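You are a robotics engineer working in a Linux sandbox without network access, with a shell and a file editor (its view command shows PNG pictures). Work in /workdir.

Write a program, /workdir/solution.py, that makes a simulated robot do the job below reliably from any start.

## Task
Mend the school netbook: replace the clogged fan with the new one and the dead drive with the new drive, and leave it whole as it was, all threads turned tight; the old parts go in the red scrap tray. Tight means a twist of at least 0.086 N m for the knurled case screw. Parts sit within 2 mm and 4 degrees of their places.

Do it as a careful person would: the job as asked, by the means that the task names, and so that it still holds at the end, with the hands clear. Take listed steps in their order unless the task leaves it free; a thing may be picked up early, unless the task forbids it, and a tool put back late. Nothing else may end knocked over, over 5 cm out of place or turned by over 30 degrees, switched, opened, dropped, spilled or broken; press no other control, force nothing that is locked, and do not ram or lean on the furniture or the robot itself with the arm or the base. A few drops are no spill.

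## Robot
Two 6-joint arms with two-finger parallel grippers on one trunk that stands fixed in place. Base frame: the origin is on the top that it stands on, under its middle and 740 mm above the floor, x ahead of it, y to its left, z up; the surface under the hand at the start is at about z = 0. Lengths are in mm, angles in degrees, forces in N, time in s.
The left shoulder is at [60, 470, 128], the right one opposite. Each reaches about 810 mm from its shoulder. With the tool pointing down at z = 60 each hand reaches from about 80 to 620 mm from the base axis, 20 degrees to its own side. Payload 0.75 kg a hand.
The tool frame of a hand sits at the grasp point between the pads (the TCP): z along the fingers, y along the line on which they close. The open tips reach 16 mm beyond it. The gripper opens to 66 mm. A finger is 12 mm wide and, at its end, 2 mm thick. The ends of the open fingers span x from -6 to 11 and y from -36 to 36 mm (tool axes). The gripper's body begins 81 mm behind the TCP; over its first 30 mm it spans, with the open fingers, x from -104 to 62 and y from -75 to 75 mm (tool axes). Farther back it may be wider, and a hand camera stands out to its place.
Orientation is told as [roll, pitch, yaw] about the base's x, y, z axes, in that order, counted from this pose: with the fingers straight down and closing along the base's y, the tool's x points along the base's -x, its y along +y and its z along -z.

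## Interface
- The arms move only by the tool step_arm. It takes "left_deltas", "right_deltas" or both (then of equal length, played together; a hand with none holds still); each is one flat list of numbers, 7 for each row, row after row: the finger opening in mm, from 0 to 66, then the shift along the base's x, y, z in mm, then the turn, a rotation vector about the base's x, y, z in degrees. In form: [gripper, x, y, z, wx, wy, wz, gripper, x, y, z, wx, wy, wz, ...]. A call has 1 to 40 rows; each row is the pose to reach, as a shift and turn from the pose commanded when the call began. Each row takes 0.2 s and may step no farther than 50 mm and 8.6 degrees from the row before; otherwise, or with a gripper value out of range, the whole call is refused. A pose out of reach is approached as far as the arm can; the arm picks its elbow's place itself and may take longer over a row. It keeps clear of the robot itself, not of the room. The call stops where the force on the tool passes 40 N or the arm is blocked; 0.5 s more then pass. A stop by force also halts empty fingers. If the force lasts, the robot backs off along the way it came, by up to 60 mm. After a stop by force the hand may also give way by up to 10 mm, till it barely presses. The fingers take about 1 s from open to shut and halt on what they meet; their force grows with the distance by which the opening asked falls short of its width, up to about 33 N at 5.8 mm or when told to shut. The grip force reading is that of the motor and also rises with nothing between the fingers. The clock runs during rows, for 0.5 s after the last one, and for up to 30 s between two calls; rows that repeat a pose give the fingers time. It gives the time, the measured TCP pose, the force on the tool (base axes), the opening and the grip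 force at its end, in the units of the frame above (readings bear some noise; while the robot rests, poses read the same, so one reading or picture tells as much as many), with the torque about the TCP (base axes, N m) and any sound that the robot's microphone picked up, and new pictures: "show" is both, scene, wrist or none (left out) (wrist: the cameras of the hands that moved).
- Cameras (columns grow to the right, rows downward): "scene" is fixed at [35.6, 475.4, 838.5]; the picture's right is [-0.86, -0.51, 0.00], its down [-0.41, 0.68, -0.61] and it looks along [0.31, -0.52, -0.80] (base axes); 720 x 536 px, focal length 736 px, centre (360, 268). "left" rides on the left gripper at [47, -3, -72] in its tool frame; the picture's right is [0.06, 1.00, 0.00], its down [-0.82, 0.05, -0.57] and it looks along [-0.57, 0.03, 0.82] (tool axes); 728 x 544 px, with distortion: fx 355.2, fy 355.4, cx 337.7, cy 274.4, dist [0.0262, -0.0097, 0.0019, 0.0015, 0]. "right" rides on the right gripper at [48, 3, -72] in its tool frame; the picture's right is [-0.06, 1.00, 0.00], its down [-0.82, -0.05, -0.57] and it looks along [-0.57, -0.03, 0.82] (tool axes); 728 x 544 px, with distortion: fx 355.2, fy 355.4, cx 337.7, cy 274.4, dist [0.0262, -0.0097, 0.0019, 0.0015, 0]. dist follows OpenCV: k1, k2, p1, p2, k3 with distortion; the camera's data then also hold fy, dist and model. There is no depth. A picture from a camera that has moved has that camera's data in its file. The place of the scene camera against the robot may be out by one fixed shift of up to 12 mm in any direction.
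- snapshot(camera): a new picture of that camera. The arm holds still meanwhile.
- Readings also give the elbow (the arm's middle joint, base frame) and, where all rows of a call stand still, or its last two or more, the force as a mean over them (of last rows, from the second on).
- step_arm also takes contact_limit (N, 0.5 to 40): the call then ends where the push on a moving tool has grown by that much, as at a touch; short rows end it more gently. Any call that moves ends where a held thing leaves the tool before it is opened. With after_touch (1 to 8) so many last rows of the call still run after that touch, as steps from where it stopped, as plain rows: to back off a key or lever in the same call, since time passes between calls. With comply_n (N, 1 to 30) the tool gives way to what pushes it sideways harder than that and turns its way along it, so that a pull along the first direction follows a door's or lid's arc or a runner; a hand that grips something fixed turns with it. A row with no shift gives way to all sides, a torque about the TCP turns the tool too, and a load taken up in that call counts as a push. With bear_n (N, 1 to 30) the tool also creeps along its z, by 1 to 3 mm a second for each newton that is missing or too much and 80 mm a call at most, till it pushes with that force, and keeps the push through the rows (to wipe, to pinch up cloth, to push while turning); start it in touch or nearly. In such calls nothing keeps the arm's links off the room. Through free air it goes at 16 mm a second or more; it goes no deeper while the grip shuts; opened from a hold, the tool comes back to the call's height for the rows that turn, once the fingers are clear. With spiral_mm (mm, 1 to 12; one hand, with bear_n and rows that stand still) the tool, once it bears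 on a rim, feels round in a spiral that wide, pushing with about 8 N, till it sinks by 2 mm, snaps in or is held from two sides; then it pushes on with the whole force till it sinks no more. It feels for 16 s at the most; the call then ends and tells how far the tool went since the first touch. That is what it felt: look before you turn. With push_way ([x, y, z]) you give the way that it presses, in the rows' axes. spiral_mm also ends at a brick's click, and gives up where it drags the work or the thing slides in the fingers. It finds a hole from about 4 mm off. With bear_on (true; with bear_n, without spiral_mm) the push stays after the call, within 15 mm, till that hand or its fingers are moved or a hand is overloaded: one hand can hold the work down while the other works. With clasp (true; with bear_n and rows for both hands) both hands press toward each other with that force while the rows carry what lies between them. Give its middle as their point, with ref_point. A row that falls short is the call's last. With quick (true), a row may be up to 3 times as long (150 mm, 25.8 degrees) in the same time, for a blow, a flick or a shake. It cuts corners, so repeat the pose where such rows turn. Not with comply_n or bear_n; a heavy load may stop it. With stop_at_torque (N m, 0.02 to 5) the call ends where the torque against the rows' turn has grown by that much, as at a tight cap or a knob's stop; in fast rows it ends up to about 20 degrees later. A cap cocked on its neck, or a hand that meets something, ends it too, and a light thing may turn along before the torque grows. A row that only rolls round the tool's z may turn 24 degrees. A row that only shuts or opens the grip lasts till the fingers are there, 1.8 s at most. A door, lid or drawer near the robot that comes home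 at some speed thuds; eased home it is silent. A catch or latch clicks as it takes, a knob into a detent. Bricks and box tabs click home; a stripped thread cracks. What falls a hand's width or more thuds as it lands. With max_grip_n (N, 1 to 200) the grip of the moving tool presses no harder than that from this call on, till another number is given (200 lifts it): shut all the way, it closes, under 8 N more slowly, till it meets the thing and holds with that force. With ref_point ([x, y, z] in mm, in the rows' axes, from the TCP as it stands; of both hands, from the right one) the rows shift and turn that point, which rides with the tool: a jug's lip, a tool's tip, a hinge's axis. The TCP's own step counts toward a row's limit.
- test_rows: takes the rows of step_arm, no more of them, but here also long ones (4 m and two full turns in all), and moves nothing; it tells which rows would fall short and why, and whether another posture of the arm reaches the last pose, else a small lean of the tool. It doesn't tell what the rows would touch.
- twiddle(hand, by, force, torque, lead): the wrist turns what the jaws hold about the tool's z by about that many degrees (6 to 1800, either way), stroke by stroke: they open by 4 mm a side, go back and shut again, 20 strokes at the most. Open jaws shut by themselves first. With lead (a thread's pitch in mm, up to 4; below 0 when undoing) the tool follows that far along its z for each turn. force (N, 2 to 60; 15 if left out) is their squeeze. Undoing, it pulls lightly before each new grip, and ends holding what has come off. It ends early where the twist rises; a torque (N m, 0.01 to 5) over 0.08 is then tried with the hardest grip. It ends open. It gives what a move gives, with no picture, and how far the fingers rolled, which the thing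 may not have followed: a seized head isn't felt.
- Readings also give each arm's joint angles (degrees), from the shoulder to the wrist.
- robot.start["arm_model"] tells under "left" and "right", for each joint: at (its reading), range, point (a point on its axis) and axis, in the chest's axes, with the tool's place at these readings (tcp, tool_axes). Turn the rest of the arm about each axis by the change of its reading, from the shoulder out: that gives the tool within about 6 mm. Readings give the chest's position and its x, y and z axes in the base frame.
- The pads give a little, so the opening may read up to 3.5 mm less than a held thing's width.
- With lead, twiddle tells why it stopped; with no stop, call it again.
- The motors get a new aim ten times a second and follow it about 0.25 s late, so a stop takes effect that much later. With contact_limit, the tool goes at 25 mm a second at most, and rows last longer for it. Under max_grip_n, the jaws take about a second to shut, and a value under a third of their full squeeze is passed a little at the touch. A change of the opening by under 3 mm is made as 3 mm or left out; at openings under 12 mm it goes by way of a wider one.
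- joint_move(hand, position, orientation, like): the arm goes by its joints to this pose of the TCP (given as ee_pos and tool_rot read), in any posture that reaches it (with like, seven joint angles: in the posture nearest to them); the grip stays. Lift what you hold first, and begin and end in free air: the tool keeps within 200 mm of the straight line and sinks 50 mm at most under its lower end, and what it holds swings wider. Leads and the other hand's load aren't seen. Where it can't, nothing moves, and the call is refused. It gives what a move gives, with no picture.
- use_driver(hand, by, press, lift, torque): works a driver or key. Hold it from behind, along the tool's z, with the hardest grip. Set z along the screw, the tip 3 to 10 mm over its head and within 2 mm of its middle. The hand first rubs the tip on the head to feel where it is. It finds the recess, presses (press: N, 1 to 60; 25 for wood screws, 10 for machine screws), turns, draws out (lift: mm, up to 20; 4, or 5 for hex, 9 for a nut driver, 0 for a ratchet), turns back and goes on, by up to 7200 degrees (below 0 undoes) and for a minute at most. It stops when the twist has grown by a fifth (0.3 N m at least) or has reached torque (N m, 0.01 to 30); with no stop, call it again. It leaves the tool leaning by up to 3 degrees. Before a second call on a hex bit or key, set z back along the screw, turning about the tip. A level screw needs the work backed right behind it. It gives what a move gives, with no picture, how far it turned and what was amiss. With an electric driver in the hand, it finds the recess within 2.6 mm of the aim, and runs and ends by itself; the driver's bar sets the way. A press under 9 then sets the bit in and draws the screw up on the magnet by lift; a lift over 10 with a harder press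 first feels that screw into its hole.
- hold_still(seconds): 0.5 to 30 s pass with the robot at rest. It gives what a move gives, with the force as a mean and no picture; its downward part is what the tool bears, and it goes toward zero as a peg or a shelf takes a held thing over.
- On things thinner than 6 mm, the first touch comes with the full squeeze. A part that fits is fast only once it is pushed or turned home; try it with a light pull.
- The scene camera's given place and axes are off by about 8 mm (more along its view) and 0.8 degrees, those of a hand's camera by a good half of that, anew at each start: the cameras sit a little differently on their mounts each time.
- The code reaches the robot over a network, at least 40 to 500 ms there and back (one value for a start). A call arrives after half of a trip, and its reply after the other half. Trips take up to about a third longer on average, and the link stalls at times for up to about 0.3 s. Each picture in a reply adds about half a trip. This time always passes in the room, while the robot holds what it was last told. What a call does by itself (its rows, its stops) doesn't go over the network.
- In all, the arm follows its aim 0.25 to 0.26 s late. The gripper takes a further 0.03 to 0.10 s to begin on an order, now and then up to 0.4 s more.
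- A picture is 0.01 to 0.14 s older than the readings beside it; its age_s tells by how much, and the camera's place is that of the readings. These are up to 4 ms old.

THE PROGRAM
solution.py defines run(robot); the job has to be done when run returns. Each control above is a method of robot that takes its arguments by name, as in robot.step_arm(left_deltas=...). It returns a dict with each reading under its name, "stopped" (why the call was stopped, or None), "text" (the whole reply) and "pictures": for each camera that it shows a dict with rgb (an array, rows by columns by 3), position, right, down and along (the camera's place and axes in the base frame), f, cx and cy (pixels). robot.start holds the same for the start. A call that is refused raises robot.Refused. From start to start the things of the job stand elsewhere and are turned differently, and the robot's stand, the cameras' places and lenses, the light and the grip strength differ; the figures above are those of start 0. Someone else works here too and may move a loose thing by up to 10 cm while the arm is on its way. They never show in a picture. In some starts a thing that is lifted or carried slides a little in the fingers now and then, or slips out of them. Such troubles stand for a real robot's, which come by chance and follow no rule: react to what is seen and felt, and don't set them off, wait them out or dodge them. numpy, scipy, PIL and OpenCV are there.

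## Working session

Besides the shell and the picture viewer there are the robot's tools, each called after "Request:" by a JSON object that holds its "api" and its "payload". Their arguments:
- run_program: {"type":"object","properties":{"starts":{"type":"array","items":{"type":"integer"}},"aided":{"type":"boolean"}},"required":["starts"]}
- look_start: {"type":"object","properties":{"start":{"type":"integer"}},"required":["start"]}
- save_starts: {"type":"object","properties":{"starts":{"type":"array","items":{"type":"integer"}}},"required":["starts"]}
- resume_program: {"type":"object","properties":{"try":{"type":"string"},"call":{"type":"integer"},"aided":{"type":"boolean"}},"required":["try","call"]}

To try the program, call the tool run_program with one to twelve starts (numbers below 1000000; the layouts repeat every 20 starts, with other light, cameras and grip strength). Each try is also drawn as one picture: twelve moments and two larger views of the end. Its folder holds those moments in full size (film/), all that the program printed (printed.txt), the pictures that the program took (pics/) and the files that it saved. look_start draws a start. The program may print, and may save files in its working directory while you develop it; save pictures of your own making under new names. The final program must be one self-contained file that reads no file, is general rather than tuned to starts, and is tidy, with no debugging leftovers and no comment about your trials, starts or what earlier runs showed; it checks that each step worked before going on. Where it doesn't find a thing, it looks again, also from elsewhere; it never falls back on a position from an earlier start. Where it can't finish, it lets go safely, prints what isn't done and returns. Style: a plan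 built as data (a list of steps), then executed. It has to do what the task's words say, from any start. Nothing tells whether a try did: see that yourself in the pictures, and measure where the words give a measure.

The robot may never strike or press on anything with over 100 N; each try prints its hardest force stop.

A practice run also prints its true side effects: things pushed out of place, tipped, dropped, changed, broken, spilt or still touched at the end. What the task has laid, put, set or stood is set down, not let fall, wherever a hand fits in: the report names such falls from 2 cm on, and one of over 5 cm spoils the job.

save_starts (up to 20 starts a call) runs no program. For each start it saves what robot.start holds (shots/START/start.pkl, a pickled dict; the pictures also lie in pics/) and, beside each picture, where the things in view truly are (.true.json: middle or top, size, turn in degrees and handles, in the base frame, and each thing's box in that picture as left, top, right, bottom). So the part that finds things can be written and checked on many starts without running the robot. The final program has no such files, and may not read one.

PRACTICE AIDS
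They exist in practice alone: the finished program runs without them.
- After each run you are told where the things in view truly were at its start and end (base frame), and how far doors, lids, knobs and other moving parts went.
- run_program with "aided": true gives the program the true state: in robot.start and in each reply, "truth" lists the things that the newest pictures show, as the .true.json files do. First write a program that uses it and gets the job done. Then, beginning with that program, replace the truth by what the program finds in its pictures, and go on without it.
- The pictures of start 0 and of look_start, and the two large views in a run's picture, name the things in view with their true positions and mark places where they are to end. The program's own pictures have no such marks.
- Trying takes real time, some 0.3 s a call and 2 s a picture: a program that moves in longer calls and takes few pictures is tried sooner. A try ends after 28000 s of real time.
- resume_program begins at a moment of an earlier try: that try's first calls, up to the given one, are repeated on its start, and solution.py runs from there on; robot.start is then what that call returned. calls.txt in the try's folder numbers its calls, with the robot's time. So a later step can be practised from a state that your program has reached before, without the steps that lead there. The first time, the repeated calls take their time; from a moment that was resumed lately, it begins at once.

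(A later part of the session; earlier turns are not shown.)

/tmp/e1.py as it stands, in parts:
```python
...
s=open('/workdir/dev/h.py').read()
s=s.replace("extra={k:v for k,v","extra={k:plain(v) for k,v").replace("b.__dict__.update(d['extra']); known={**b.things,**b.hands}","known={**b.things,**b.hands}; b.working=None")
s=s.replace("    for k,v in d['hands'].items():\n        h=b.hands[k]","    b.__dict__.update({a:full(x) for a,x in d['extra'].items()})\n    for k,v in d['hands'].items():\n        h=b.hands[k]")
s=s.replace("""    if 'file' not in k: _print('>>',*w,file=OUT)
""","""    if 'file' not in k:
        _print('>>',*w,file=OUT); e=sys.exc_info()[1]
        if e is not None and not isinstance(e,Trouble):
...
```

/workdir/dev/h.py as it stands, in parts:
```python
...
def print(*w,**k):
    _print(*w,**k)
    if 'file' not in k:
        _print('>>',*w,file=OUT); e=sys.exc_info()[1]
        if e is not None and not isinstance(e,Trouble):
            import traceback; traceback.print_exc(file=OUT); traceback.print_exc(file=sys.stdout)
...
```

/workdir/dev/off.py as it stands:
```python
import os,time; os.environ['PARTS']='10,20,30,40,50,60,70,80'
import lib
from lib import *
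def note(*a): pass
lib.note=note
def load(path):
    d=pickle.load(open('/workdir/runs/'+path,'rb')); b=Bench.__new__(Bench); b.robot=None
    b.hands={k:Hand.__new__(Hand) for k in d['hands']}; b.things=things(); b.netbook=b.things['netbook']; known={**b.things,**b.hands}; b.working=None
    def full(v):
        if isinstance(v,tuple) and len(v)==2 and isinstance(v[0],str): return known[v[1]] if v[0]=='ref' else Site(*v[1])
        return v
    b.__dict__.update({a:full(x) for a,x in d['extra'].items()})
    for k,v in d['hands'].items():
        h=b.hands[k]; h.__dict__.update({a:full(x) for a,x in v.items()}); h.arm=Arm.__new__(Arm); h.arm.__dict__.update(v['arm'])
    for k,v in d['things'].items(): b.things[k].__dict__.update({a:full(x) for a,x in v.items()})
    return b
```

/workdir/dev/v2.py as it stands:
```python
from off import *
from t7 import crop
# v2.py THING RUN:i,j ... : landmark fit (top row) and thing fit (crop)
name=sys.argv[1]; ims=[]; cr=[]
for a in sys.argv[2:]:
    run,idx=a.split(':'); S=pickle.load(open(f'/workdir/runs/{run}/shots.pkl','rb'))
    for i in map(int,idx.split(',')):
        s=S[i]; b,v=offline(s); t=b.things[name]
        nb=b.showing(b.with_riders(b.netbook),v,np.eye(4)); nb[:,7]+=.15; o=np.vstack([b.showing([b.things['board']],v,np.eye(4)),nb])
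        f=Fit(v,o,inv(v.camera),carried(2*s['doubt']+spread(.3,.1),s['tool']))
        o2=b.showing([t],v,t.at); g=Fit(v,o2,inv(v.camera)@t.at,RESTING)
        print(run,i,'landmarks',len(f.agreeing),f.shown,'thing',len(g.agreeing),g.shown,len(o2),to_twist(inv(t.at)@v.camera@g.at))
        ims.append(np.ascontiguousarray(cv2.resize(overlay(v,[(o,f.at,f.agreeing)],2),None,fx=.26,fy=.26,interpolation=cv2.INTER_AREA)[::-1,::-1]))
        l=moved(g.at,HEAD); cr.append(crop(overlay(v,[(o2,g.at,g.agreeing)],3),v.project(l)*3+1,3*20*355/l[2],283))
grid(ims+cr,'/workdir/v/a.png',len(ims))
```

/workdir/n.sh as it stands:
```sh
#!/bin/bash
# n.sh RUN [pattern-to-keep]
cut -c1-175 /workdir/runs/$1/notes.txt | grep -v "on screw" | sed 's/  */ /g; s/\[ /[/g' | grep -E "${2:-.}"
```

```bash
cd /workdir; ls runs | tail -30; for s in 7 8 12 13 14 15 16 17; do echo "--- $s"; ./n.sh 029_start$s | sed -n '/== 12/,/== 14/p' | grep -v drag | head -30; done
```

```text
026_start1
026_start10
026_start11
026_start3
026_start4
026_start6
026_start7
026_start9
027_start0
027_start1
027_start2
027_start3
027_start4
027_start5
028_start0
028_start1
028_start2
028_start3
028_start4
028_start5
028_start6
028_start7
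029_start12
029_start13
029_start14
029_start15
029_start16
029_start17
029_start7
029_start8
--- 7
== 12 start the right screw call 495 t=794.9
 no fix #87
>> start the right screw: the right screw isn't where it was
[502] found L66.0 right screw [37.1 189.8 30.1 -175.8 0.0 0.8] T[-90,191,24]y33t0
[504] sighted L66.0 right screw [27.7 190.1 20.7 68.5 73.7 71.1] T[-90,191,24]y33t0
[510] found L66.0 right screw [-90.5 190.4 14.7 -0.3 0.2 0.0] T[-90,191,24]y33t0
[514] sighted L66.0 right screw [-90.6 190.4 14.9 -0.0 0.5 0.0] T[-90,191,24]y33t0
[516] sighted L66.0 right screw [-91.1 191.4 14.5 2.8 1.1 0.0] T[-90,191,24]y33t0
 no fix #97
 no fix #98
[526] gripped L16.4 right screw [-90.2 191.7 20.2 1.7 0.9 0.1] T[-90,191,24]y33t0 [0.3 0.4 0.3 -0.0 -0.1 0.2] [-0.5 0.3 -0.4 -0.2 -0.1 -0.0]
[532] lifted L16.4 right screw [-89.9 192.3 31.4 1.6 0.4 15.3] T[-89,190,36]y50t8 [-0.4 -0.1 -0.5 -0.3 -0.1 -0.2]
 no fix #99
[533] in hand L16.4 right screw [-89.9 192.3 31.3 1.6 0.4 15.3] T[-89,190,36]y50t8 18 17 26 [-0.0 0.1 -0.1 -0.0 -0.0 0.0]
[535] in hand L16.4 right screw [-69.7 -98.7 59.3 1.2 0.4 0.6] T[-70,-91,69]y72t70 2 3 26 [0.0 0.0 0.0 0.0 -0.0 -0.0]
[539] down L16.4 right screw [-59.3 -103.9 49.3 -0.5 -0.1 0.2] T[-59,-96,59]y72t70 [-0.1 1.7 0.7 0.5 0.1 -0.2]
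[541] in hand L16.4 right screw [-58.8 -105.2 59.8 -1.3 -0.3 0.2] T[-59,-97,68]y71t69 4 6 26 [0.0 0.0 0.0 -0.0 0.0 0.0]
[550] down L16.4 right screw [-66.7 -103.9 49.3 -0.5 0.1 0.3] T[-67,-96,59]y77t76 [-0.7 1.7 -2.5 0.5 -0.1 -0.2]
>> start the right screw: the right screw misses its hole
[553] in hand L16.4 right screw [-65.9 -102.3 66.1 -0.0 -0.3 0.4] T[-66,-94,76]y77t76 4 6 26 [0.0 0.0 0.0 -0.0 0.0 0.0]
[560] down L16.4 right screw [-58.9 -103.4 49.3 -0.0 -0.3 0.3] T[-59,-95,59]y77t76 [-0.5 1.2 0.7 0.0 0.3 -0.2]
[562] in hand L16.4 right screw [-57.7 -102.4 56.7 0.4 -0.3 0.5] T[-58,-94,66]y78t77 3 7 27 [0.0 0.0 0.0 0.0 -0.0 -0.0]
[587] down L16.4 right screw [-67.6 -102.7 49.4 -0.3 -0.1 -0.1] T[-68,-95,59]y78t78 [0.3 0.6 -2.6 0.3 0.1 0.2]
>> start the right screw: the right screw misses its hole
[590] in hand L16.4 right screw [-67.9 -103.6 67.0 -0.5 0.0 0.1] T[-68,-95,76]y79t78 2 9 24 [0.0 0.0 0.0 0.0 -0.0 -0.0]
[594] down L16.4 right screw [-59.8 -101.3 49.3 0.4 0.1 -0.4] T[-60,-93,59]y79t79 [0.4 -0.9 0.7 -0.4 -0.1 0.5]
[596] in hand L16.4 right screw [-59.1 -104.0 63.1 -0.3 -0.0 -0.4] T[-59,-96,72]y79t79 3 10 24 [0.0 0.0 0.0 0.0 0.0 0.0]
[610] down L16.4 right screw [-67.9 -105.6 48.0 -0.9 -0.2 -0.0] T[-68,-97,58]y90t90 [0.6 3.4 -1.2 0.9 0.2 0.1]
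[614] let go L30.4 right screw [-67.5 -102.1 46.8 0.0 0.0 -0.0] T[-68,-97,59]y90t90 False [-0.0 -0.0 0.0 -0.0 -0.0 0.0]
>> start the right screw: the right screw doesn't lie as it should
--- 8
== 12 start the right screw call 513 t=801.0
 no fix #88
 no fix #89
[528] gripped L16.0 right screw [-88.5 190.0 14.8 0.0 -0.2 0.2] T[-89,190,24]y38t0 [0.6 0.1 -0.5 0.1 -0.0 -0.0] [-0.4 -0.1 -0.4 0.1 0.2 -0.2]
[533] lifted L16.0 right screw [-89.2 190.4 25.0 0.3 -0.4 15.1] T[-89,190,34]y53t0 [-0.5 -0.3 0.2 -0.3 0.1 -0.0]
[534] in hand L16.0 right screw [-89.2 190.5 25.0 0.3 -0.4 15.0] T[-89,190,34]y53t0 24 24 25 [-0.1 -0.0 0.0 -0.0 -0.0 -0.0]
[536] in hand L16.0 right screw [-70.9 -99.8 58.0 0.6 0.2 0.0] T[-71,-99,68]y38t1 24 25 25 [-0.0 -0.0 -0.0 0.0 -0.0 0.0]
[540] down L16.0 right screw [-60.4 -102.2 49.5 0.4 0.1 -0.2] T[-61,-102,59]y38t0 [0.2 -0.1 0.5 -0.4 -0.1 0.4]
[542] in hand L16.0 right screw [-60.6 -104.0 63.3 0.1 0.0 -0.5] T[-61,-103,73]y38t0 25 25 25 [-0.0 -0.0 -0.0 0.0 -0.0 0.0]
[556] down L16.0 right screw [-68.3 -102.7 46.9 -0.1 -0.2 -0.1] T[-69,-102,56]y38t0 [-0.2 0.4 -0.1 0.1 0.2 0.2]
[560] let go L30.4 right screw [-68.6 -102.6 45.9 0.2 -0.1 0.1] T[-69,-102,56]y38t0 True [-0.2 -0.4 -0.9 0.2 -0.1 0.0]
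== 13 start the left screw call 560 t=868.1
[572] gripped L16.4 left screw [-89.5 245.3 15.6 0.0 0.1 -0.2] T[-90,246,24]y30t0 [0.2 0.5 -0.3 0.2 -0.1 0.1] [0.1 0.3 -0.3 0.1 -0.1 0.1]
[577] lifted L16.4 left screw [-89.9 245.8 26.4 0.2 0.2 14.5] T[-90,246,35]y44t0 [0.2 -0.4 -0.1 -0.1 -0.1 -0.0]
[578] in hand L16.4 left screw [-89.8 245.5 26.2 0.2 0.2 14.5] T[-90,246,35]y44t0 22 21 26 [-0.0 -0.3 -0.1 0.0 -0.0 0.0]
[580] in hand L16.4 left screw [-68.9 105.3 62.8 0.3 0.1 0.3] T[-69,106,71]y30t0 24 24 26 [0.0 -0.0 -0.0 0.0 -0.0 0.0]
[584] down L16.4 left screw [-59.5 104.1 50.7 0.1 -0.3 0.5] T[-60,105,59]y30t0 [-1.1 0.2 -0.7 -0.1 0.3 -0.2]
[586] in hand L16.4 left screw [-60.0 104.6 54.2 0.4 -0.1 0.4] T[-60,106,64]y30t0 20 20 26 [0.0 0.0 0.0 -0.0 0.0 -0.0]
[596] down L16.4 left screw [-68.1 104.0 46.7 0.2 -0.2 0.4] T[-69,104,56]y64t0 [-0.5 0.1 0.1 -0.2 0.2 0.0]
[600] let go L30.4 left screw [-68.4 103.3 46.8 -0.1 -0.0 0.4] T[-69,104,56]y64t0 True [0.4 -0.9 0.0 -0.1 -0.0 -0.0]
== 14 tighten the left screw call 600 t=920.4
--- 12
== 12 start the right screw call 503 t=690.4
>> start the right screw: the right screw isn't where it was
[510] found L66.0 right screw [-90.3 191.1 15.1 1.5 2.6 -0.0] T[-89,191,24]y37t0
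[512] sighted L66.0 right screw [-90.2 191.0 15.8 2.2 1.3 -0.0] T[-89,191,24]y37t0
[514] sighted L66.0 right screw [-89.1 190.3 14.6 -0.8 -0.6 -0.0] T[-89,191,24]y37t0
 no fix #93
[525] gripped L16.4 right screw [-89.2 190.1 12.8 -1.8 -7.2 -0.2] T[-91,191,25]y39t8 [0.4 -0.3 -0.1 -0.5 0.5 0.1] [2.2 -0.2 0.2 -0.3 0.3 0.1]
[529] lifted L16.4 right screw [-89.8 189.3 24.4 -3.0 -6.6 14.9] T[-92,190,36]y55t8 [0.9 0.3 0.2 0.4 -0.2 -0.1]
 no fix #94
[530] in hand L16.4 right screw [-89.9 189.0 24.6 -3.0 -6.7 14.9] T[-92,190,36]y55t8 17 19 24 [-0.1 -0.3 0.2 -0.0 -0.0 0.0]
[532] in hand L16.4 right screw [-66.2 -103.3 59.5 0.3 0.1 0.7] T[-66,-102,72]y41t1 19 20 24 [-0.0 0.0 0.0 -0.0 -0.0 -0.0]
[534] down L16.4 right screw [-60.6 -103.0 47.1 0.3 0.3 0.0] T[-61,-102,59]y41t1 [1.1 0.1 2.9 -0.3 -0.3 -0.1]
[536] in hand L16.4 right screw [-60.9 -103.9 58.4 0.2 0.5 0.1] T[-61,-103,68]y41t1 21 20 24 [-0.0 0.0 -0.0 -0.0 0.0 -0.0]
[562] down L16.4 right screw [-67.3 -103.9 46.3 -0.2 -0.1 -0.1] T[-68,-103,56]y47t0 [-0.2 1.0 0.5 0.2 0.1 -0.0]
[566] let go L30.4 right screw [-67.6 -103.2 46.1 0.2 -0.1 -0.1] T[-68,-103,56]y47t0 True [-0.1 -0.3 -0.7 0.2 -0.1 -0.0]
== 13 start the left screw call 566 t=772.1
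[578] gripped L16.4 left screw [-89.7 245.1 15.4 -0.0 0.2 0.3] T[-90,246,24]y66t0 [-0.4 0.3 0.5 -0.1 0.1 -0.4] [0.5 0.3 0.6 -0.1 -0.2 -0.2]
[584] lifted L16.4 left screw [-88.8 245.4 26.0 0.0 0.1 15.9] T[-89,246,35]y81t0 [-0.0 -0.0 -0.3 -0.0 0.1 -0.3]
[585] in hand L16.4 left screw [-88.9 245.6 25.7 0.0 0.1 15.9] T[-89,246,35]y81t0 23 23 26 [0.0 -0.2 -0.1 0.0 0.0 0.0]
[587] in hand L16.4 left screw [-67.3 104.6 61.2 0.2 -0.1 0.3] T[-68,105,70]y66t0 25 25 26 [-0.0 0.0 0.0 0.0 -0.0 0.0]
[591] down L16.4 left screw [-59.5 102.5 50.3 0.1 0.1 -0.3] T[-60,103,59]y65t0 [0.3 0.7 -0.3 -0.1 -0.1 0.2]
[593] in hand L16.4 left screw [-58.8 101.9 58.6 -0.2 -0.1 -0.3] T[-59,103,68]y65t0 19 21 27 [-0.0 0.0 0.0 -0.0 -0.0 -0.0]
[612] down L16.4 left screw [-67.3 102.0 46.9 -0.5 -0.1 0.1] T[-68,104,56]y72t0 [0.1 1.2 -0.1 0.5 0.1 -0.2]
[616] let go L30.4 left screw [-67.3 103.2 47.0 -0.2 -0.1 -0.0] T[-68,104,56]y72t0 True [0.1 -0.2 0.2 -0.2 -0.1 0.0]
== 14 tighten the left screw call 616 t=826.8
--- 13
== 12 start the right screw call 487 t=701.8
 no fix #88
 no fix #89
[503] gripped L16.1 right screw [-89.1 190.0 15.6 -0.0 0.1 -0.4] T[-89,189,24]y39t0 [-0.3 -0.2 0.8 -0.3 -0.3 0.1] [-0.7 -0.2 0.6 -0.3 -0.1 0.4]
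[507] lifted L16.1 right screw [-88.0 189.2 26.2 -0.4 0.1 15.3] T[-89,189,35]y55t0 [-0.5 0.8 -0.2 0.2 0.3 -0.2]
 no fix #90
[508] in hand L16.1 right screw [-88.1 189.1 26.3 -0.4 0.1 15.3] T[-89,189,35]y55t0 17 19 24 [-0.1 -0.1 0.1 -0.0 -0.0 0.0]
[510] in hand L16.1 right screw [-66.5 -101.6 56.7 -1.1 -0.3 0.6] T[-67,-100,68]y40t1 14 19 25 [-0.0 0.0 -3.0 -1.3 0.0 -0.0]
[514] down L16.3 right screw [-60.6 -102.7 47.5 0.1 -0.2 -0.1] T[-61,-102,59]y40t2 [0.1 0.0 2.5 -0.1 0.2 0.1]
[516] in hand L16.3 right screw [-59.4 -103.8 57.9 -0.1 -0.4 0.1] T[-60,-103,67]y40t2 23 18 25 [-0.0 0.0 -0.0 -0.0 -0.0 -0.0]
[521] down L16.3 right screw [-68.8 -102.5 46.8 0.1 0.3 0.0] T[-69,-102,56]y41t0 [0.3 -0.2 -0.0 -0.1 -0.3 0.0]
[525] let go L30.4 right screw [-68.7 -102.8 46.7 -0.3 0.0 -0.0] T[-69,-102,56]y42t0 True [-0.1 -0.2 -0.1 -0.3 0.0 -0.0]
== 13 start the left screw call 525 t=753.0
[535] gripped L16.6 left screw [-90.8 244.5 15.6 0.0 0.1 -0.2] T[-91,245,24]y33t0 [0.0 -0.1 0.4 0.3 0.1 0.4] [0.9 0.6 0.3 0.5 -0.1 0.2]
[541] lifted L16.6 left screw [-90.0 244.5 27.1 0.3 0.2 14.5] T[-90,245,35]y47t0 [-0.3 0.4 -1.0 -0.2 -0.1 -0.0]
[542] in hand L16.6 left screw [-90.2 244.3 26.8 0.3 0.2 14.5] T[-90,245,35]y47t0 27 27 27 [-0.0 0.1 -0.1 -0.0 -0.0 0.0]
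[544] in hand L16.6 left screw [-69.5 105.9 62.5 0.6 0.4 -0.1] T[-70,107,71]y33t1 26 27 27 [-0.0 0.0 -0.0 0.0 -0.0 0.0]
[550] down L16.6 left screw [-58.5 103.6 50.7 0.0 -0.2 0.7] T[-59,105,59]y34t0 [-1.7 -0.0 -0.7 -0.0 0.2 -0.5]
[552] in hand L16.6 left screw [-59.3 104.9 54.7 -0.0 -0.2 0.5] T[-60,106,64]y33t0 23 23 27 [-0.0 0.1 0.0 -0.0 0.0 -0.0]
[573] down L16.3 left screw [-68.2 103.9 46.4 0.3 -0.1 0.0] T[-69,104,56]y42t0 [0.2 -0.7 0.4 -0.3 0.1 0.1]
[577] let go L30.1 left screw [-68.5 103.5 46.9 -0.2 0.1 0.0] T[-69,104,56]y42t0 True [-0.3 0.2 0.1 -0.2 0.1 0.0]
== 14 tighten the left screw call 577 t=812.0
--- 14
== 12 start the right screw call 562 t=954.0
>> start the right screw: the right screw isn't where it was
[571] found L65.8 right screw [-89.7 191.0 14.9 0.4 0.2 0.0] T[-90,191,24]y23t0
[575] sighted L65.8 right screw [-89.8 191.0 14.9 0.8 0.5 -0.0] T[-90,191,24]y23t0
[582] found right screw [-100.5 68.5 21.2 95.1 -2.2 -2.2] T[-90,191,24]y23t0
[594] found L65.8 right screw [17.2 197.3 18.1 82.7 -0.0 -0.0] T[-90,191,24]y23t0
[600] sighted L65.8 right screw [29.1 170.5 22.6 6.5 141.3 110.2] T[-90,191,24]y23t0
[608] found R66.1 right screw [-46.5 24.8 50.2 40.5 37.0 90.8] T[-90,191,24]y23t0
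[610] sighted R66.1 right screw [-52.5 41.3 58.2 92.9 0.5 0.5] T[-90,191,24]y23t0
[612] sighted R66.1 right screw [-56.3 39.8 58.9 0.2 -137.1 -116.5] T[-90,191,24]y23t0
[612] turn over L65.8 right screw [-56.3 39.8 58.9 0.2 -137.1 -116.5] T[-90,191,24]y23t0 90 [0.0 12.5 17.2 93.5 -93.5 49.7] [-90.8 190.1 17.2 17.3 17.3 88.8]
>> start the right screw: the right screw isn't where it was
[626] found right screw [85.7 -40.5 39.3 86.6 -4.9 -4.9] T[-90,191,24]y23t0
[636] found R66.1 right screw [-46.5 44.8 50.2 35.8 39.4 77.2] T[-90,191,24]y23t0
[638] sighted R66.1 right screw [-53.5 19.8 58.8 1.1 134.7 118.3] T[-90,191,24]y23t0
[640] sighted R66.1 right screw [-56.3 51.6 58.8 0.2 -133.7 -120.3] T[-90,191,24]y23t0
[647] found L65.8 right screw [-91.1 191.1 15.2 0.5 3.6 -0.0] T[-90,191,24]y23t0
[649] sighted L65.8 right screw [-90.4 191.4 15.3 1.5 1.2 -0.0] T[-90,191,24]y23t0
[651] sighted L65.8 right screw [-89.5 190.9 15.1 0.2 -0.9 0.0] T[-90,191,24]y23t0
>> start the right screw: the right screw isn't where it was
[659] found L65.8 right screw [-89.8 191.0 15.2 1.0 0.2 -0.0] T[-90,191,24]y23t0
[663] sighted L65.8 right screw [-89.4 191.0 14.7 -0.1 -1.0 0.0] T[-90,191,24]y23t0
[667] found L65.8 right screw [32.3 227.6 33.6 8.8 128.5 119.0] T[-90,246,24]y37t0
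[669] sighted L65.8 right screw [30.1 231.6 32.6 68.0 75.7 72.3] T[-90,246,24]y37t0
[673] sighted L65.8 right screw [59.2 257.1 21.9 1.8 132.8 119.7] T[-90,246,24]y37t0
[678] found L65.8 right screw [-91.1 191.2 15.0 0.6 3.9 0.0] T[-90,191,24]y23t0
[682] sighted L65.8 right screw [-89.7 190.9 14.9 0.5 -0.1 -0.0] T[-90,191,24]y23t0
[686] found L65.8 right screw [-90.5 191.3 14.5 1.8 2.7 0.0] T[-90,191,24]y23t0
[690] sighted L65.8 right screw [-96.4 198.1 20.6 34.0 12.3 38.7] T[-90,191,24]y23t0
[694] found L65.8 right screw [16.9 202.0 21.6 94.7 -0.5 -0.5] T[-90,191,24]y23t0
--- 15
== 12 start the right screw call 482 t=775.5
 no fix #89
[494] gripped L16.3 right screw [-90.2 189.8 14.5 -0.0 -0.4 0.2] T[-90,190,24]y36t0 [-0.6 0.3 0.6 -0.1 0.4 -0.2] [-0.4 0.1 0.6 -0.1 0.4 -0.2]
[500] lifted L16.3 right screw [-89.3 190.8 25.1 -0.5 -0.4 15.4] T[-89,191,35]y56t9 [-0.5 0.1 -0.2 -0.2 0.0 0.2]
 no fix #90
[501] in hand L16.3 right screw [-89.3 191.2 24.9 -0.5 -0.4 15.4] T[-89,191,35]y56t9 18 18 23 [0.1 0.4 -0.2 -0.0 0.0 -0.0]
[503] in hand L16.3 right screw [-73.1 -94.6 54.5 1.9 0.4 0.1] T[-73,-90,67]y52t43 5 11 23 [0.0 0.0 0.0 0.0 0.0 0.0]
[506] down L16.3 right screw [-57.2 -102.7 46.8 0.1 0.2 0.3] T[-57,-97,59]y52t42 [-1.1 -0.1 3.2 -0.1 -0.2 0.1]
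[508] in hand L16.3 right screw [-56.2 -103.1 59.3 -0.2 -0.0 0.6] T[-56,-98,69]y52t41 3 8 23 [0.0 0.0 0.0 0.0 -0.0 -0.0]
[518] down L16.3 right screw [-66.1 -105.4 48.1 -0.7 -0.3 0.4] T[-67,-99,57]y53t43 [-0.2 2.5 -1.3 0.7 0.3 -0.0]
[522] let go L30.3 right screw [-66.5 -103.0 46.8 -0.0 0.0 0.4] T[-67,-99,57]y52t46 False [-0.0 -0.0 0.0 -0.0 -0.0 0.0]
>> start the right screw: the right screw doesn't lie as it should
[526] found R65.9 right screw [-66.8 -91.5 50.0 45.0 2.3 0.9] T[-67,-99,57]y52t46
[528] sighted R65.9 right screw [-67.5 -90.9 51.0 46.4 -1.8 15.1] T[-67,-99,57]y52t46
[530] sighted R65.9 right screw [-67.0 -92.0 50.5 42.8 3.1 1.2] T[-67,-99,57]y52t46
[530] turn over R65.9 right screw [-67.0 -92.0 50.5 42.8 3.1 1.2] T[-67,-99,57]y52t46 42 [0.0 7.8 23.6 115.8 -115.8 21.5] [-89.9 190.1 14.8 0.0 0.0 180.0
[543] gripped R16.3 right screw [-68.5 -91.9 50.4 44.4 3.8 5.2] T[-68,-99,57]y54t46 [0.2 0.4 0.1 0.5 0.1 -0.0] [0.7 -0.2 -0.2 0.4 -0.1 0.1]
[545] in hand R16.3 right screw [-68.4 -93.1 61.7 43.7 3.8 5.4] T[-68,-100,69]y55t45 22 22 23 [-0.0 0.1 0.0 -0.3 -0.0 0.0]
[547] in hand R16.3 right screw [-91.1 188.9 32.3 -0.0 -0.6 -179.8] T[-91,189,43]y219t2 23 23 25 [0.0 0.0 0.0 -0.0 0.0 -0.0]
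[559] down R16.3 right screw [-90.6 190.2 13.7 -0.0 0.2 -179.7] T[-91,191,24]y220t1 [0.7 -0.1 1.1 -0.1 -0.0 -0.3]
[566] found L65.9 right screw [-90.4 191.1 15.0 1.4 1.0 -0.0] T[-90,191,24]y220t0
[568] sighted L65.9 right screw [-90.4 191.1 14.9 0.8 0.6 -0.0] T[-90,191,24]y220t0
[570] sighted L65.9 right screw [-89.9 190.3 14.5 -0.7 -0.6 -0.0] T[-90,191,24]y220t0
 no fix #106
 no fix #107
[581] gripped L16.3 right screw [-88.5 189.5 18.5 -3.6 -3.7 -0.1] T[-89,190,24]y226t1 [-0.6 0.1 -0.7 0.4 0.6 0.0] [0.3 0.1 -0.6 0.4 0.5 0.2]
[585] lifted L16.3 right screw [-89.5 189.0 27.4 -4.2 -2.9 14.6] T[-90,190,33]y241t0 [0.6 0.4 -0.1 -0.1 -0.1 0.1]
 no fix #108
[586] in hand L16.3 right screw [-89.2 188.1 27.4 -4.2 -2.9 14.6] T[-90,190,33]y241t1 19 23 24 [0.1 -0.9 -0.1 -0.0 0.0 -0.0]
[588] in hand L16.3 right screw [-68.0 -100.1 58.3 0.8 -0.0 0.7] T[-68,-94,67]y235t45 3 8 24 [0.0 0.0 0.0 0.0 -0.0 -0.0]
--- 16
== 12 start the right screw call 551 t=847.4
 no fix #96
 no fix #97
[567] gripped L16.2 right screw [-89.9 190.0 14.6 -0.0 0.2 -0.3] T[-90,189,24]y40t0 [-0.1 -0.1 0.4 0.1 -0.3 0.2] [-0.0 -0.3 0.7 -0.0 -0.2 0.3]
[572] lifted L16.2 right screw [-89.3 189.3 26.4 -0.0 0.1 15.1] T[-90,189,36]y55t0 [-0.2 0.6 -0.5 0.1 0.2 -0.4]
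 no fix #98
[573] in hand L16.2 right screw [-89.3 189.3 26.2 -0.0 0.1 15.1] T[-90,189,36]y55t0 18 18 25 [-0.0 -0.0 -0.2 0.0 -0.0 0.0]
[575] in hand L16.2 right screw [-69.6 -101.9 59.6 0.2 0.1 0.5] T[-70,-101,70]y41t0 20 20 25 [-0.0 0.0 -0.0 -0.0 -0.0 0.0]
[594] down L16.2 right screw [-60.3 -102.5 49.4 0.0 -0.1 -0.4] T[-61,-102,59]y40t0 [-0.0 0.4 0.6 -0.0 0.1 0.4]
[596] in hand L16.2 right screw [-59.1 -101.6 53.7 0.2 -0.4 -0.5] T[-59,-101,63]y40t1 19 19 25 [-0.0 0.0 -0.0 -0.0 -0.0 0.0]
[615] down L16.2 right screw [-68.0 -102.3 46.4 0.2 0.0 0.2] T[-68,-103,56]y46t0 [-0.4 0.2 0.4 -0.2 -0.0 -0.2]
 jump #101 1.7
[619] let go L30.4 right screw [-68.2 -102.2 46.1 0.1 0.0 0.1] T[-68,-104,56]y46t0 True [0.1 0.3 -0.7 0.1 0.0 -0.0]
== 13 start the left screw call 619 t=935.7
[633] gripped L16.5 left screw [-88.9 244.4 15.6 0.0 -0.0 -0.1] T[-89,245,24]y186t0 [-0.0 -0.2 0.2 -0.1 -0.2 0.1] [-0.3 0.4 0.1 0.1 -0.0 0.1]
[638] lifted L16.5 left screw [-88.0 244.2 26.2 -0.2 0.0 14.9] T[-89,245,35]y201t0 [-0.5 -0.3 -0.1 0.1 0.2 -0.4]
[639] in hand L16.5 left screw [-88.2 244.2 26.0 -0.2 0.0 14.8] T[-89,245,35]y201t0 25 24 28 [-0.0 0.0 -0.2 -0.0 -0.0 0.0]
[641] in hand L16.5 left screw [-68.1 104.5 61.4 0.0 -0.1 0.6] T[-68,105,70]y186t0 27 27 28 [-0.0 -0.0 -0.0 0.0 0.0 0.0]
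[645] down L16.5 left screw [-60.5 103.7 50.6 0.1 -0.0 0.2] T[-61,105,59]y186t0 [-0.2 -0.2 -0.6 -0.1 0.0 -0.1]
[647] in hand L16.5 left screw [-60.5 103.5 58.1 0.3 0.1 0.1] T[-61,104,67]y186t1 25 26 27 [-0.0 0.1 0.0 -0.0 -0.0 -0.0]
[655] down L16.5 left screw [-68.5 103.2 50.1 -0.4 -0.4 0.1] T[-69,104,59]y186t0 [-0.2 0.4 -3.3 0.4 0.4 0.0]
>> start the left screw: the left screw misses its hole
[658] in hand L16.5 left screw [-68.4 103.3 64.7 -0.2 -0.4 0.0] T[-69,104,74]y186t1 27 28 27 [-0.0 0.1 0.0 -0.0 -0.0 0.0]
[664] down L16.5 left screw [-60.4 104.0 50.0 0.1 0.2 -0.0] T[-61,105,59]y186t1 [-0.3 -0.4 0.0 -0.1 -0.2 0.1]
[666] in hand L16.5 left screw [-60.7 104.8 56.6 0.3 0.3 -0.1] T[-61,106,66]y186t1 27 27 27 [-0.0 0.0 0.0 -0.0 0.0 0.0]
[672] down L16.5 left screw [-69.2 103.0 49.9 0.1 0.3 0.2] T[-69,104,59]y187t1 [0.5 0.6 -3.1 -0.1 -0.3 -0.1]
>> start the left screw: the left screw misses its hole
[675] in hand L16.5 left screw [-69.4 104.9 64.2 -0.1 -0.1 0.2] T[-70,106,74]y187t1 27 28 27 [-0.0 0.0 0.0 -0.0 0.0 -0.0]
[680] down L16.2 left screw [-59.2 101.6 49.2 0.1 0.2 0.3] T[-59,102,59]y189t1 [-1.6 0.7 0.8 -0.1 -0.2 -0.0]
[682] in hand L16.2 left screw [-58.4 100.0 57.7 0.2 0.3 0.2] T[-59,101,67]y190t2 21 19 25 [-0.0 0.0 0.0 -0.0 0.0 -0.0]
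--- 17
== 12 start the right screw call 519 t=828.1
 no fix #88
 no fix #89
[535] gripped L16.2 right screw [-89.9 191.1 14.1 -0.0 -0.2 0.1] T[-90,191,24]y21t0 [0.5 0.4 -0.3 0.3 0.1 -0.1] [0.2 0.1 -0.5 0.2 0.1 -0.1]
[541] lifted L16.2 right screw [-91.1 192.2 23.9 0.1 0.1 15.2] T[-91,192,34]y35t2 [1.2 -0.6 0.3 -0.6 -0.4 -0.1]
[542] in hand L16.2 right screw [-91.1 191.9 23.7 0.1 0.0 15.2] T[-91,192,34]y35t2 22 23 25 [-0.2 -0.3 -0.0 -0.0 -0.0 -0.0]
[544] in hand L16.2 right screw [-71.2 -96.1 55.2 0.5 0.5 0.5] T[-71,-93,69]y17t31 7 13 22 [0.1 0.3 -1.9 -0.6 0.0 0.0]
[547] down L16.2 right screw [-59.6 -104.2 45.0 0.4 0.1 0.4] T[-60,-101,59]y17t31 [1.0 1.0 5.0 -0.4 -0.1 0.0]
[549] in hand L16.2 right screw [-57.7 -105.5 58.7 -0.1 -0.5 0.4] T[-58,-103,67]y17t30 9 10 23 [0.0 0.0 0.0 0.0 0.0 0.0]
[553] down L16.2 right screw [-67.2 -103.5 49.8 0.2 -0.0 0.6] T[-68,-100,58]y17t32 [0.4 0.2 -3.0 -0.2 0.0 -0.1]
>> start the right screw: the right screw misses its hole
[556] in hand L16.2 right screw [-67.9 -104.4 66.2 0.1 0.0 0.3] T[-68,-101,75]y17t32 9 8 23 [0.0 0.0 0.0 0.0 0.0 0.0]
[566] down L16.2 right screw [-58.0 -104.4 50.1 -0.3 -0.1 0.2] T[-59,-101,58]y16t32 [-0.6 1.1 -0.1 0.3 0.1 0.2]
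[568] in hand L16.2 right screw [-58.3 -103.1 54.4 0.1 0.0 0.4] T[-58,-100,63]y17t32 8 10 23 [0.0 0.0 0.0 0.0 -0.0 -0.0]
[584] down L16.2 right screw [-66.7 -104.5 49.7 -0.5 -0.3 0.2] T[-67,-101,58]y17t32 [0.1 1.1 -2.9 0.5 0.3 0.2]
>> start the right screw: the right screw misses its hole
[587] in hand L16.2 right screw [-66.9 -103.7 67.6 -0.1 -0.2 0.2] T[-67,-100,77]y17t33 8 7 23 [0.0 0.0 0.0 0.0 -0.0 -0.0]
[600] down L16.2 right screw [-58.5 -103.5 49.8 -0.2 -0.3 0.2] T[-59,-100,58]y17t33 [-0.3 0.2 0.2 0.2 0.3 0.2]
[602] in hand L16.2 right screw [-58.4 -103.0 52.3 0.0 -0.2 0.3] T[-58,-99,61]y17t33 7 10 23 [0.0 0.0 0.0 0.0 0.0 0.0]
[620] down L16.2 right screw [-66.6 -104.3 49.5 -0.3 -0.4 0.0] T[-67,-100,58]y17t34 [-0.2 1.0 -2.7 0.3 0.4 0.3]
>> start the right screw: the right screw misses its hole
[623] in hand L16.2 right screw [-67.4 -104.3 63.7 -0.3 -0.2 0.4] T[-67,-100,73]y17t34 7 11 24 [0.0 0.0 0.0 0.0 0.0 0.0]
[626] down L16.2 right screw [-60.4 -102.6 49.2 0.4 0.5 -0.1] T[-60,-99,58]y17t35 [1.7 -0.6 0.8 -0.4 -0.5 0.5]
[628] in hand L16.2 right screw [-59.9 -102.9 60.9 0.5 0.5 0.0] T[-60,-99,69]y17t35 8 9 23 [0.0 0.0 0.0 0.0 0.0 0.0]
[652] down L16.2 right screw [-66.3 -104.4 50.0 -0.4 -0.5 0.4] T[-67,-100,58]y18t36 [-0.3 1.0 -3.2 0.4 0.5 0.1]
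>> start the right screw: the right screw misses its hole
[655] in hand L16.2 right screw [-66.9 -106.6 65.1 1.1 -0.2 0.3] T[-67,-101,73]y18t36 8 13 23 [0.0 -1.5 0.2 1.4 0.0 -0.0]
[661] down L16.2 right screw [-58.7 -104.3 50.2 0.0 0.1 0.5] T[-59,-99,58]y18t36 [0.4 0.9 -0.2 -0.0 -0.1 0.1]
[663] in hand L16.2 right screw [-59.3 -103.8 55.2 0.1 0.3 0.4] T[-59,-98,64]y18t36 7 6 21 [0.0 0.0 0.0 0.0 0.0 0.0]
[686] down L16.2 right screw [-66.6 -104.7 49.3 -0.5 -0.5 0.2] T[-67,-99,58]y21t40 [0.2 1.2 -2.5 0.5 0.5 0.3]
```

```bash
cd /workdir; cat dev/t8.py; cat dev/lib.py; cat dev/t7.py | head -40; diff <(grep -n "def grip_for" -A22 keep/src026/70_handling.py) /dev/null | head -60
```

```text
from off import *
import collections
for run in ('026_start1','026_start3','026_start4','026_start7','026_start9','026_start10','025_start0'):
    try: b=load(run+'/cp/3.pkl')
    except Exception as e: print(run,e); continue
    out=[]
    for h,p,a,c in [('right','battery','battery bay','table'),('left','left screw','left hole','far holder'),('left','right screw','right hole','near holder'),('right','cover','cover recess',"board's free corner"),('left','clogged fan','fan pocket',"tray's left half"),('right','new fan','fan pedestal','fan pocket'),('left','dead drive','drive pocket',"tray's right half"),('right','new drive','drive pedestal','drive pocket')]:
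        h=b.hands[h]
        try:
            g=grip_for(h,b.things[p],b.where(SITES[a]),b.where(SITES[c])); an=[h.arm.posture(b.where(SITES[s])@g) for s in (a,c)]
            out.append(f'{180-tilt(g):.0f}/{heading(g):.0f}/e{min(x[2] for x in an):.0f}')
        except Trouble: out.append('FAIL')
    print(run,b.hands['left'].arm.shoulder.round(),*out)
import glob, json, pickle, sys, os
from PIL import Image
def _load(names):
    for f in sorted(glob.glob('/workdir/src/*.py')):
        if any(os.path.basename(f).startswith(n) for n in names): exec(compile(open(f).read(),f,'exec'),globals())
_load(os.environ.get('PARTS','10,20,30').split(','))
def loadpic(path):
    d=json.load(open(path[:-4]+'.json')); d['rgb']=np.array(Image.open(path).convert('RGB')); return d
def overlay(view,items,scale=2):
    im=cv2.resize(view.rgb,None,fx=scale,fy=scale,interpolation=cv2.INTER_CUBIC).copy()
    for outline,at,good in items:
        loc=moved(at,outline[:,:3]); px=(view.project(loc)+0.5)*scale-0.5
        g=np.zeros(len(outline),bool)
        if good is not None: g[good]=True
        for p,ok,z in zip(px,g,loc[:,2]):
            if z>10: cv2.circle(im,(int(round(p[0]*16)),int(round(p[1]*16))),20,(0,255,0) if ok else (255,0,255),-1,cv2.LINE_AA,4)
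    return im
def grid(ims,out,cols=2):
    h=max(i.shape[0] for i in ims);w=max(i.shape[1] for i in ims)
    W=np.zeros((h*((len(ims)+cols-1)//cols),w*cols,3),np.uint8)
    for k,im in enumerate(ims): W[(k//cols)*h:(k//cols)*h+im.shape[0],(k%cols)*w:(k%cols)*w+im.shape[1]]=im
    Image.fromarray(W).save(out)
def darkmask(view):
    g=cv2.GaussianBlur(view.rgb.max(-1),(0,0),1.5); m=(g<62).astype(np.uint8)
    m=cv2.morphologyEx(m,cv2.MORPH_OPEN,np.ones((5,5),np.uint8))
    n,lab=cv2.connectedComponents(m); keep=set(lab[-2,:])|set(lab[280:,1])|set(lab[280:,-2]); keep.discard(0)
    return cv2.dilate(np.isin(lab,list(keep)).astype(np.uint8),np.ones((7,7),np.uint8))
def ortho(view,cam,x0,x1,y0,y1,z,res=0.25,step=10):
    xs=np.arange(x1,x0,-res); ys=np.arange(y1,y0,-res)
    sm=view.smooth; view.smooth=view.rgb.astype(np.float32)
    im,ok=view.plan(cam,xs,ys,z); view.smooth=sm
    return np.clip(im,0,255).astype(np.uint8),ok
def ticks(im,x0,x1,y0,y1,res,step=10):
    im=np.ascontiguousarray(im)
    for x in np.arange(np.ceil(x0/step)*step,x1,step):
        r=int(round((x1-x)/res)); cv2.putText(im,f'{x:.0f}',(8,r+4),0,0.38,(255,255,0),1)
        for y in np.arange(np.ceil(y0/step)*step,y1,step):
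            c=int(round((y1-y)/res)); cv2.drawMarker(im,(c,r),(255,0,255),cv2.MARKER_CROSS,5)
    for y in np.arange(np.ceil(y0/step)*step,y1,step):
        c=int(round((y1-y)/res)); cv2.putText(im,f'{y:.0f}',(c-12,12),0,0.38,(255,255,0),1)
    return im
np.set_printoptions(precision=2,suppress=True,linewidth=170)
def shot(s):
    p=dict(s['pic'])
    if p['rgb'].ndim<3: p['rgb']=cv2.imdecode(p['rgb'],1)
    return p
def offline(s):
    """bench and view as they were at a saved shot"""
    b=Bench.__new__(Bench); b.things=things(); b.netbook=b.things['netbook']
    class H: pass
    b.hands={}
    for k,at in s['hands'].items(): h=H(); h.at=at; h.name=k; h.load=None; h.width=66; b.hands[k]=h
    b.netbook.place=s['things']['netbook']
    for k,t in b.things.items():
        if k in s['things'] and k!='netbook': t.put(s['things'][k],{**b.things,**b.hands}.get(s['holders'][k]))
    v=View(shot(s)); v.hidden=finger_mask(v,inv(s['mount']),s['width']); v.hand=b.hands[s['h']]; v.camera=s['cam']
    return b,v
import os,time; os.environ['PARTS']='10,20,30,40,50,60'
from lib import *
def crop(im,u,k,n=240): return cv2.warpAffine(im,np.array([[n/2/k,0,n/2-u[0]*n/2/k],[0,n/2/k,n/2-u[1]*n/2/k]]),(n,n),flags=cv2.INTER_AREA)[::-1,::-1]
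def show(b,v,t):
    o=t.seen_from(moved(inv(t.at),v.camera[:3,3])); f=Fit(v,o,inv(v.camera)@t.at,TOPPLED)
    l=moved(f.at,HEAD); return crop(overlay(v,[(o,f.at,f.agreeing)],3),v.project(l)*3+1,3*20*355/l[2]),f
if __name__=='__main__':
  S=pickle.load(open('runs/026_start9/shots.pkl','rb')); ims=[]
  for i in range(44,54):
    b,v=offline(S[i]); t=b.things['right screw']; t0=time.time()
    ok=b.recognise(v,t,np.array([-68,-103,47.]),115)
    if ok: im,f=show(b,v,t); ims.append(im); print(i,moved(t.at,HEAD).round(1),t.at[:3,2].round(2),len(f.agreeing),f.shown,round(time.time()-t0,1))
    else: print(i,'-')
  grid(ims,'v/a.png',5)
1,23d0
< 20:def grip_for(hand, part, *places):
< 21-    """The tool's pose in the part's frame, with the least lean that suits all of these places."""
< 22-    for yaw in (90, -90):
< 23-        for lean in range(0, 34, 3):
< 24-            grip = tool_pose((0, 0, part.grip_height), yaw * hand.side, np.sign(yaw) * lean)
< 25-            if all(comfortable(hand, place @ grip) for place in places):
< 26-                return grip
< 27-    raise Trouble(f"the {part.name} is out of the {hand.name} hand's reach")
< 28-
< 29-
< 30-def extents(at, bodies):
< 31-    """The lowest and the highest corners of upright boxes round these bodies."""
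< 32-    corners = np.array([moved(at, list(itertools.product(*np.reshape(body, (3, 2))))) for body in bodies])
< 33-    return corners.min(1), corners.max(1)
< 34-
< 35-
< 36-def headroom(bench, hand, at):
< 37-    """How far the hand has to rise from this pose to pass over what lies there. A load is kept low."""
< 38-    if not hand.load:
< 39-        return HIGH - moved(at, FINGERTIPS)[2]
< 40-    fingers = (-12, 12, -hand.width / 2 - 10, hand.width / 2 + 10, TIP - 1, TIP)
< 41-    low, high = np.hstack([extents(at @ hand.load.place, hand.load.bodies), extents(at, [fingers])])
< 42-    rise = FITTINGS_TOP - low[:, 2].min()
```

```bash
cd /workdir; grep -n "def comfortable" -A8 keep/src026/70_handling.py; python3 dev/t8.py; for s in 1 3 4 7 9 10; do ./n.sh 026_start$s "gripped.*right screw|>>" | cut -c1-150; done
```

```text
14:def comfortable(hand, goal):
15-    angles = hand.arm.posture(goal)
16-    return (angles is not None and angles[2] > 42 and abs(angles[5]) < 166
17-            and hand.arm.posture(shifted(goal, z=60)) is not None)
18-
19-
20-def grip_for(hand, part, *places):
21-    """The tool's pose in the part's frame, with the least lean that suits all of these places."""
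22-    for yaw in (90, -90):
026_start1 [-242.  465.   79.] 6/90/e57 0/-90/e102 12/-90/e53 0/90/e67 0/-90/e86 6/90/e58 0/-90/e58 0/90/e79
026_start3 [-277.  512.   80.] 3/90/e56 0/-90/e87 24/-90/e46 0/90/e73 0/-90/e66 0/90/e58 12/-90/e50 0/90/e84
026_start4 [-288.  515.   79.] 3/90/e58 0/-90/e85 27/-90/e48 0/90/e75 0/-90/e63 0/90/e59 15/-90/e52 0/90/e85
026_start7 [-280.  518.   81.] 3/90/e56 0/-90/e84 27/-90/e48 0/90/e73 0/-90/e63 0/90/e58 15/-90/e51 0/90/e84
026_start9 [-289.  515.   80.] 0/90/e59 0/-90/e85 27/-90/e48 0/90/e77 0/-90/e63 0/90/e63 15/-90/e52 0/90/e88
026_start10 [-292.  515.   80.] 3/90/e58 0/-90/e84 27/-90/e47 0/90/e74 0/-90/e62 0/90/e59 15/-90/e50 0/90/e85
025_start0 [Errno 2] No such file or directory: '/workdir/runs/025_start0/cp/3.pkl'
[248] gripped L16.5 right screw [-67.4 -102.8 47.1 -0.1 0.3 -0.1] T[-69,-102,56]y27t0 [-0.2 -0.1 0.1 -0.8 -0.3 0.0] [-0.2 0.6 -0.2 -0.6 -0.3 -0.1]
[496] gripped L16.5 right screw [-88.8 190.0 15.3 -0.0 -0.4 -0.1] T[-89,191,24]y27t0 [-0.2 -0.5 0.4 -0.1 0.4 0.0] [-0.5 0.8 0.2 0.3 0.4 0.1]
>> The netbook is mended.
[218] gripped L16.2 right screw [-67.6 -102.8 46.6 -0.0 -0.2 0.1] T[-68,-102,56]y19t0 [-0.3 -0.5 -0.5 -0.1 0.3 -0.1] [0.1 -0.3 -0.9 -0.1 0.2 -0.1]
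[480] gripped L16.2 right screw [-89.4 189.8 14.3 0.0 -0.2 -0.0] T[-90,190,24]y19t0 [0.6 0.4 -0.9 0.4 0.1 -0.0] [0.3 0.9 -1.1 0.5 0.2 0.0]
>> The netbook is mended.
[199] gripped L16.4 right screw [-67.3 -102.8 47.0 0.1 -0.4 0.0] T[-68,-103,56]y24t0 [-0.6 0.8 -0.3 0.4 0.3 -0.1] [0.3 2.1 -0.5 0.5 0.4 -0.0]
>> stand the right screw in a holder: the right screw doesn't go down
>> fit the new fan: the new fan isn't where it was
[470] gripped L16.4 right screw [-88.9 189.3 14.7 0.0 -0.8 -0.1] T[-90,190,24]y18t0 [-1.0 0.2 -0.8 0.4 0.8 -0.1] [-0.4 0.4 -0.7 0.3 0.8 0.1]
>> The netbook is mended.
[208] gripped L16.1 right screw [-67.5 -103.7 47.0 0.0 -0.2 -0.2] T[-68,-104,56]y21t0 [-0.1 1.1 0.1 0.2 0.3 0.1] [0.1 0.8 0.3 0.0 0.2 0.1]
>> fit the new fan: the new fan isn't where it was
[487] gripped L16.4 right screw [-88.9 190.7 15.8 0.1 -0.3 -0.0] T[-89,191,24]y18t0 [-1.4 1.2 -0.3 0.1 0.1 -0.3] [-1.2 0.2 0.3 -0.3 0.3 0.0]
>> The netbook is mended.
[198] gripped L16.2 right screw [-68.1 -102.9 46.6 0.0 -0.4 -0.2] T[-69,-102,56]y16t1 [-0.7 0.7 -1.0 -0.3 0.4 -0.2] [-0.2 1.4 -1.6 -0.2 0.4 0.0]
>> stand the right screw in a holder: the right screw doesn't lie as it should
>> stand the right screw in a holder: the right screw isn't found
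>> stand the right screw in a holder: the right screw isn't found
>> stand the right screw in a holder: the right screw isn't found
>> stand the right screw in a holder: the right screw isn't found
>> stand the right screw in a holder: the right screw isn't found
>> Not done: stand the right screw in a holder; clear the left hand; lay the cover aside; scrap the clogged fan; clear the left hand; fit the new fan;
[202] gripped L16.2 right screw [-67.6 -103.1 46.7 0.1 -0.1 0.1] T[-69,-103,56]y15t0 [0.1 0.3 -0.6 -0.2 0.2 -0.0] [0.2 2.3 -1.7 0.4 0.1 -0.2]
[450] gripped L16.2 right screw [-88.6 190.3 14.2 0.0 -0.5 -0.2] T[-89,190,24]y15t0 [-0.1 0.3 -0.7 0.4 0.3 -0.2] [-0.6 -0.9 0.1 -0.0 0.4 0.2]
>> The netbook is mended.
```

```bash
cd /workdir; python3 - <<'E'
import pickle
S=pickle.load(open('runs/029_start14/shots.pkl','rb'))
print([(i,s['tag'],s['h'][0]) for i,s in enumerate(S) if 560<int(s['tag'])<600])
S=pickle.load(open('runs/029_start7/shots.pkl','rb'))
print([(i,s['tag'],s['h'][0]) for i,s in enumerate(S) if 490<int(s['tag'])<540])
E
```

```text
[(97, '562', 'r'), (98, '566', 'l'), (99, '569', 'l'), (100, '571', 'l'), (101, '573', 'l'), (102, '575', 'l'), (103, '577', 'l'), (104, '579', 'l'), (105, '584', 'l'), (106, '586', 'l'), (107, '588', 'l'), (108, '590', 'l'), (109, '592', 'l'), (110, '594', 'l'), (111, '596', 'l'), (112, '598', 'l')]
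[(86, '495', 'r'), (87, '499', 'l'), (88, '502', 'l'), (89, '504', 'l'), (90, '506', 'l'), (91, '508', 'l'), (92, '510', 'l'), (93, '512', 'l'), (94, '514', 'l'), (95, '516', 'l'), (96, '519', 'l'), (97, '521', 'l'), (98, '524', 'l'), (99, '533', 'l'), (100, '535', 'l')]
```

```bash
cd /workdir; python3 dev/v2.py "right screw" 029_start14:98 029_start7:87,96,97,98 
```

```text
029_start14 98 landmarks 29 40 thing 21 39 39 [ 0.05  0.44  0.01 -0.01 -0.   -0.  ]
029_start7 87 landmarks 17 23 thing 23 39 39 [ 0.07  0.08  0.11 -0.    0.   -0.  ]
029_start7 96 landmarks 24 34 thing 21 38 38 [ 0.84 -1.57  0.08  0.01  0.01 -0.  ]
029_start7 97 landmarks 16 21 thing 28 38 38 [-0.09 -0.12  0.06  0.01 -0.    0.  ]
029_start7 98 landmarks 13 19 thing 28 38 38 [-0.55  0.28  0.01  0.    0.01 -0.  ]
```

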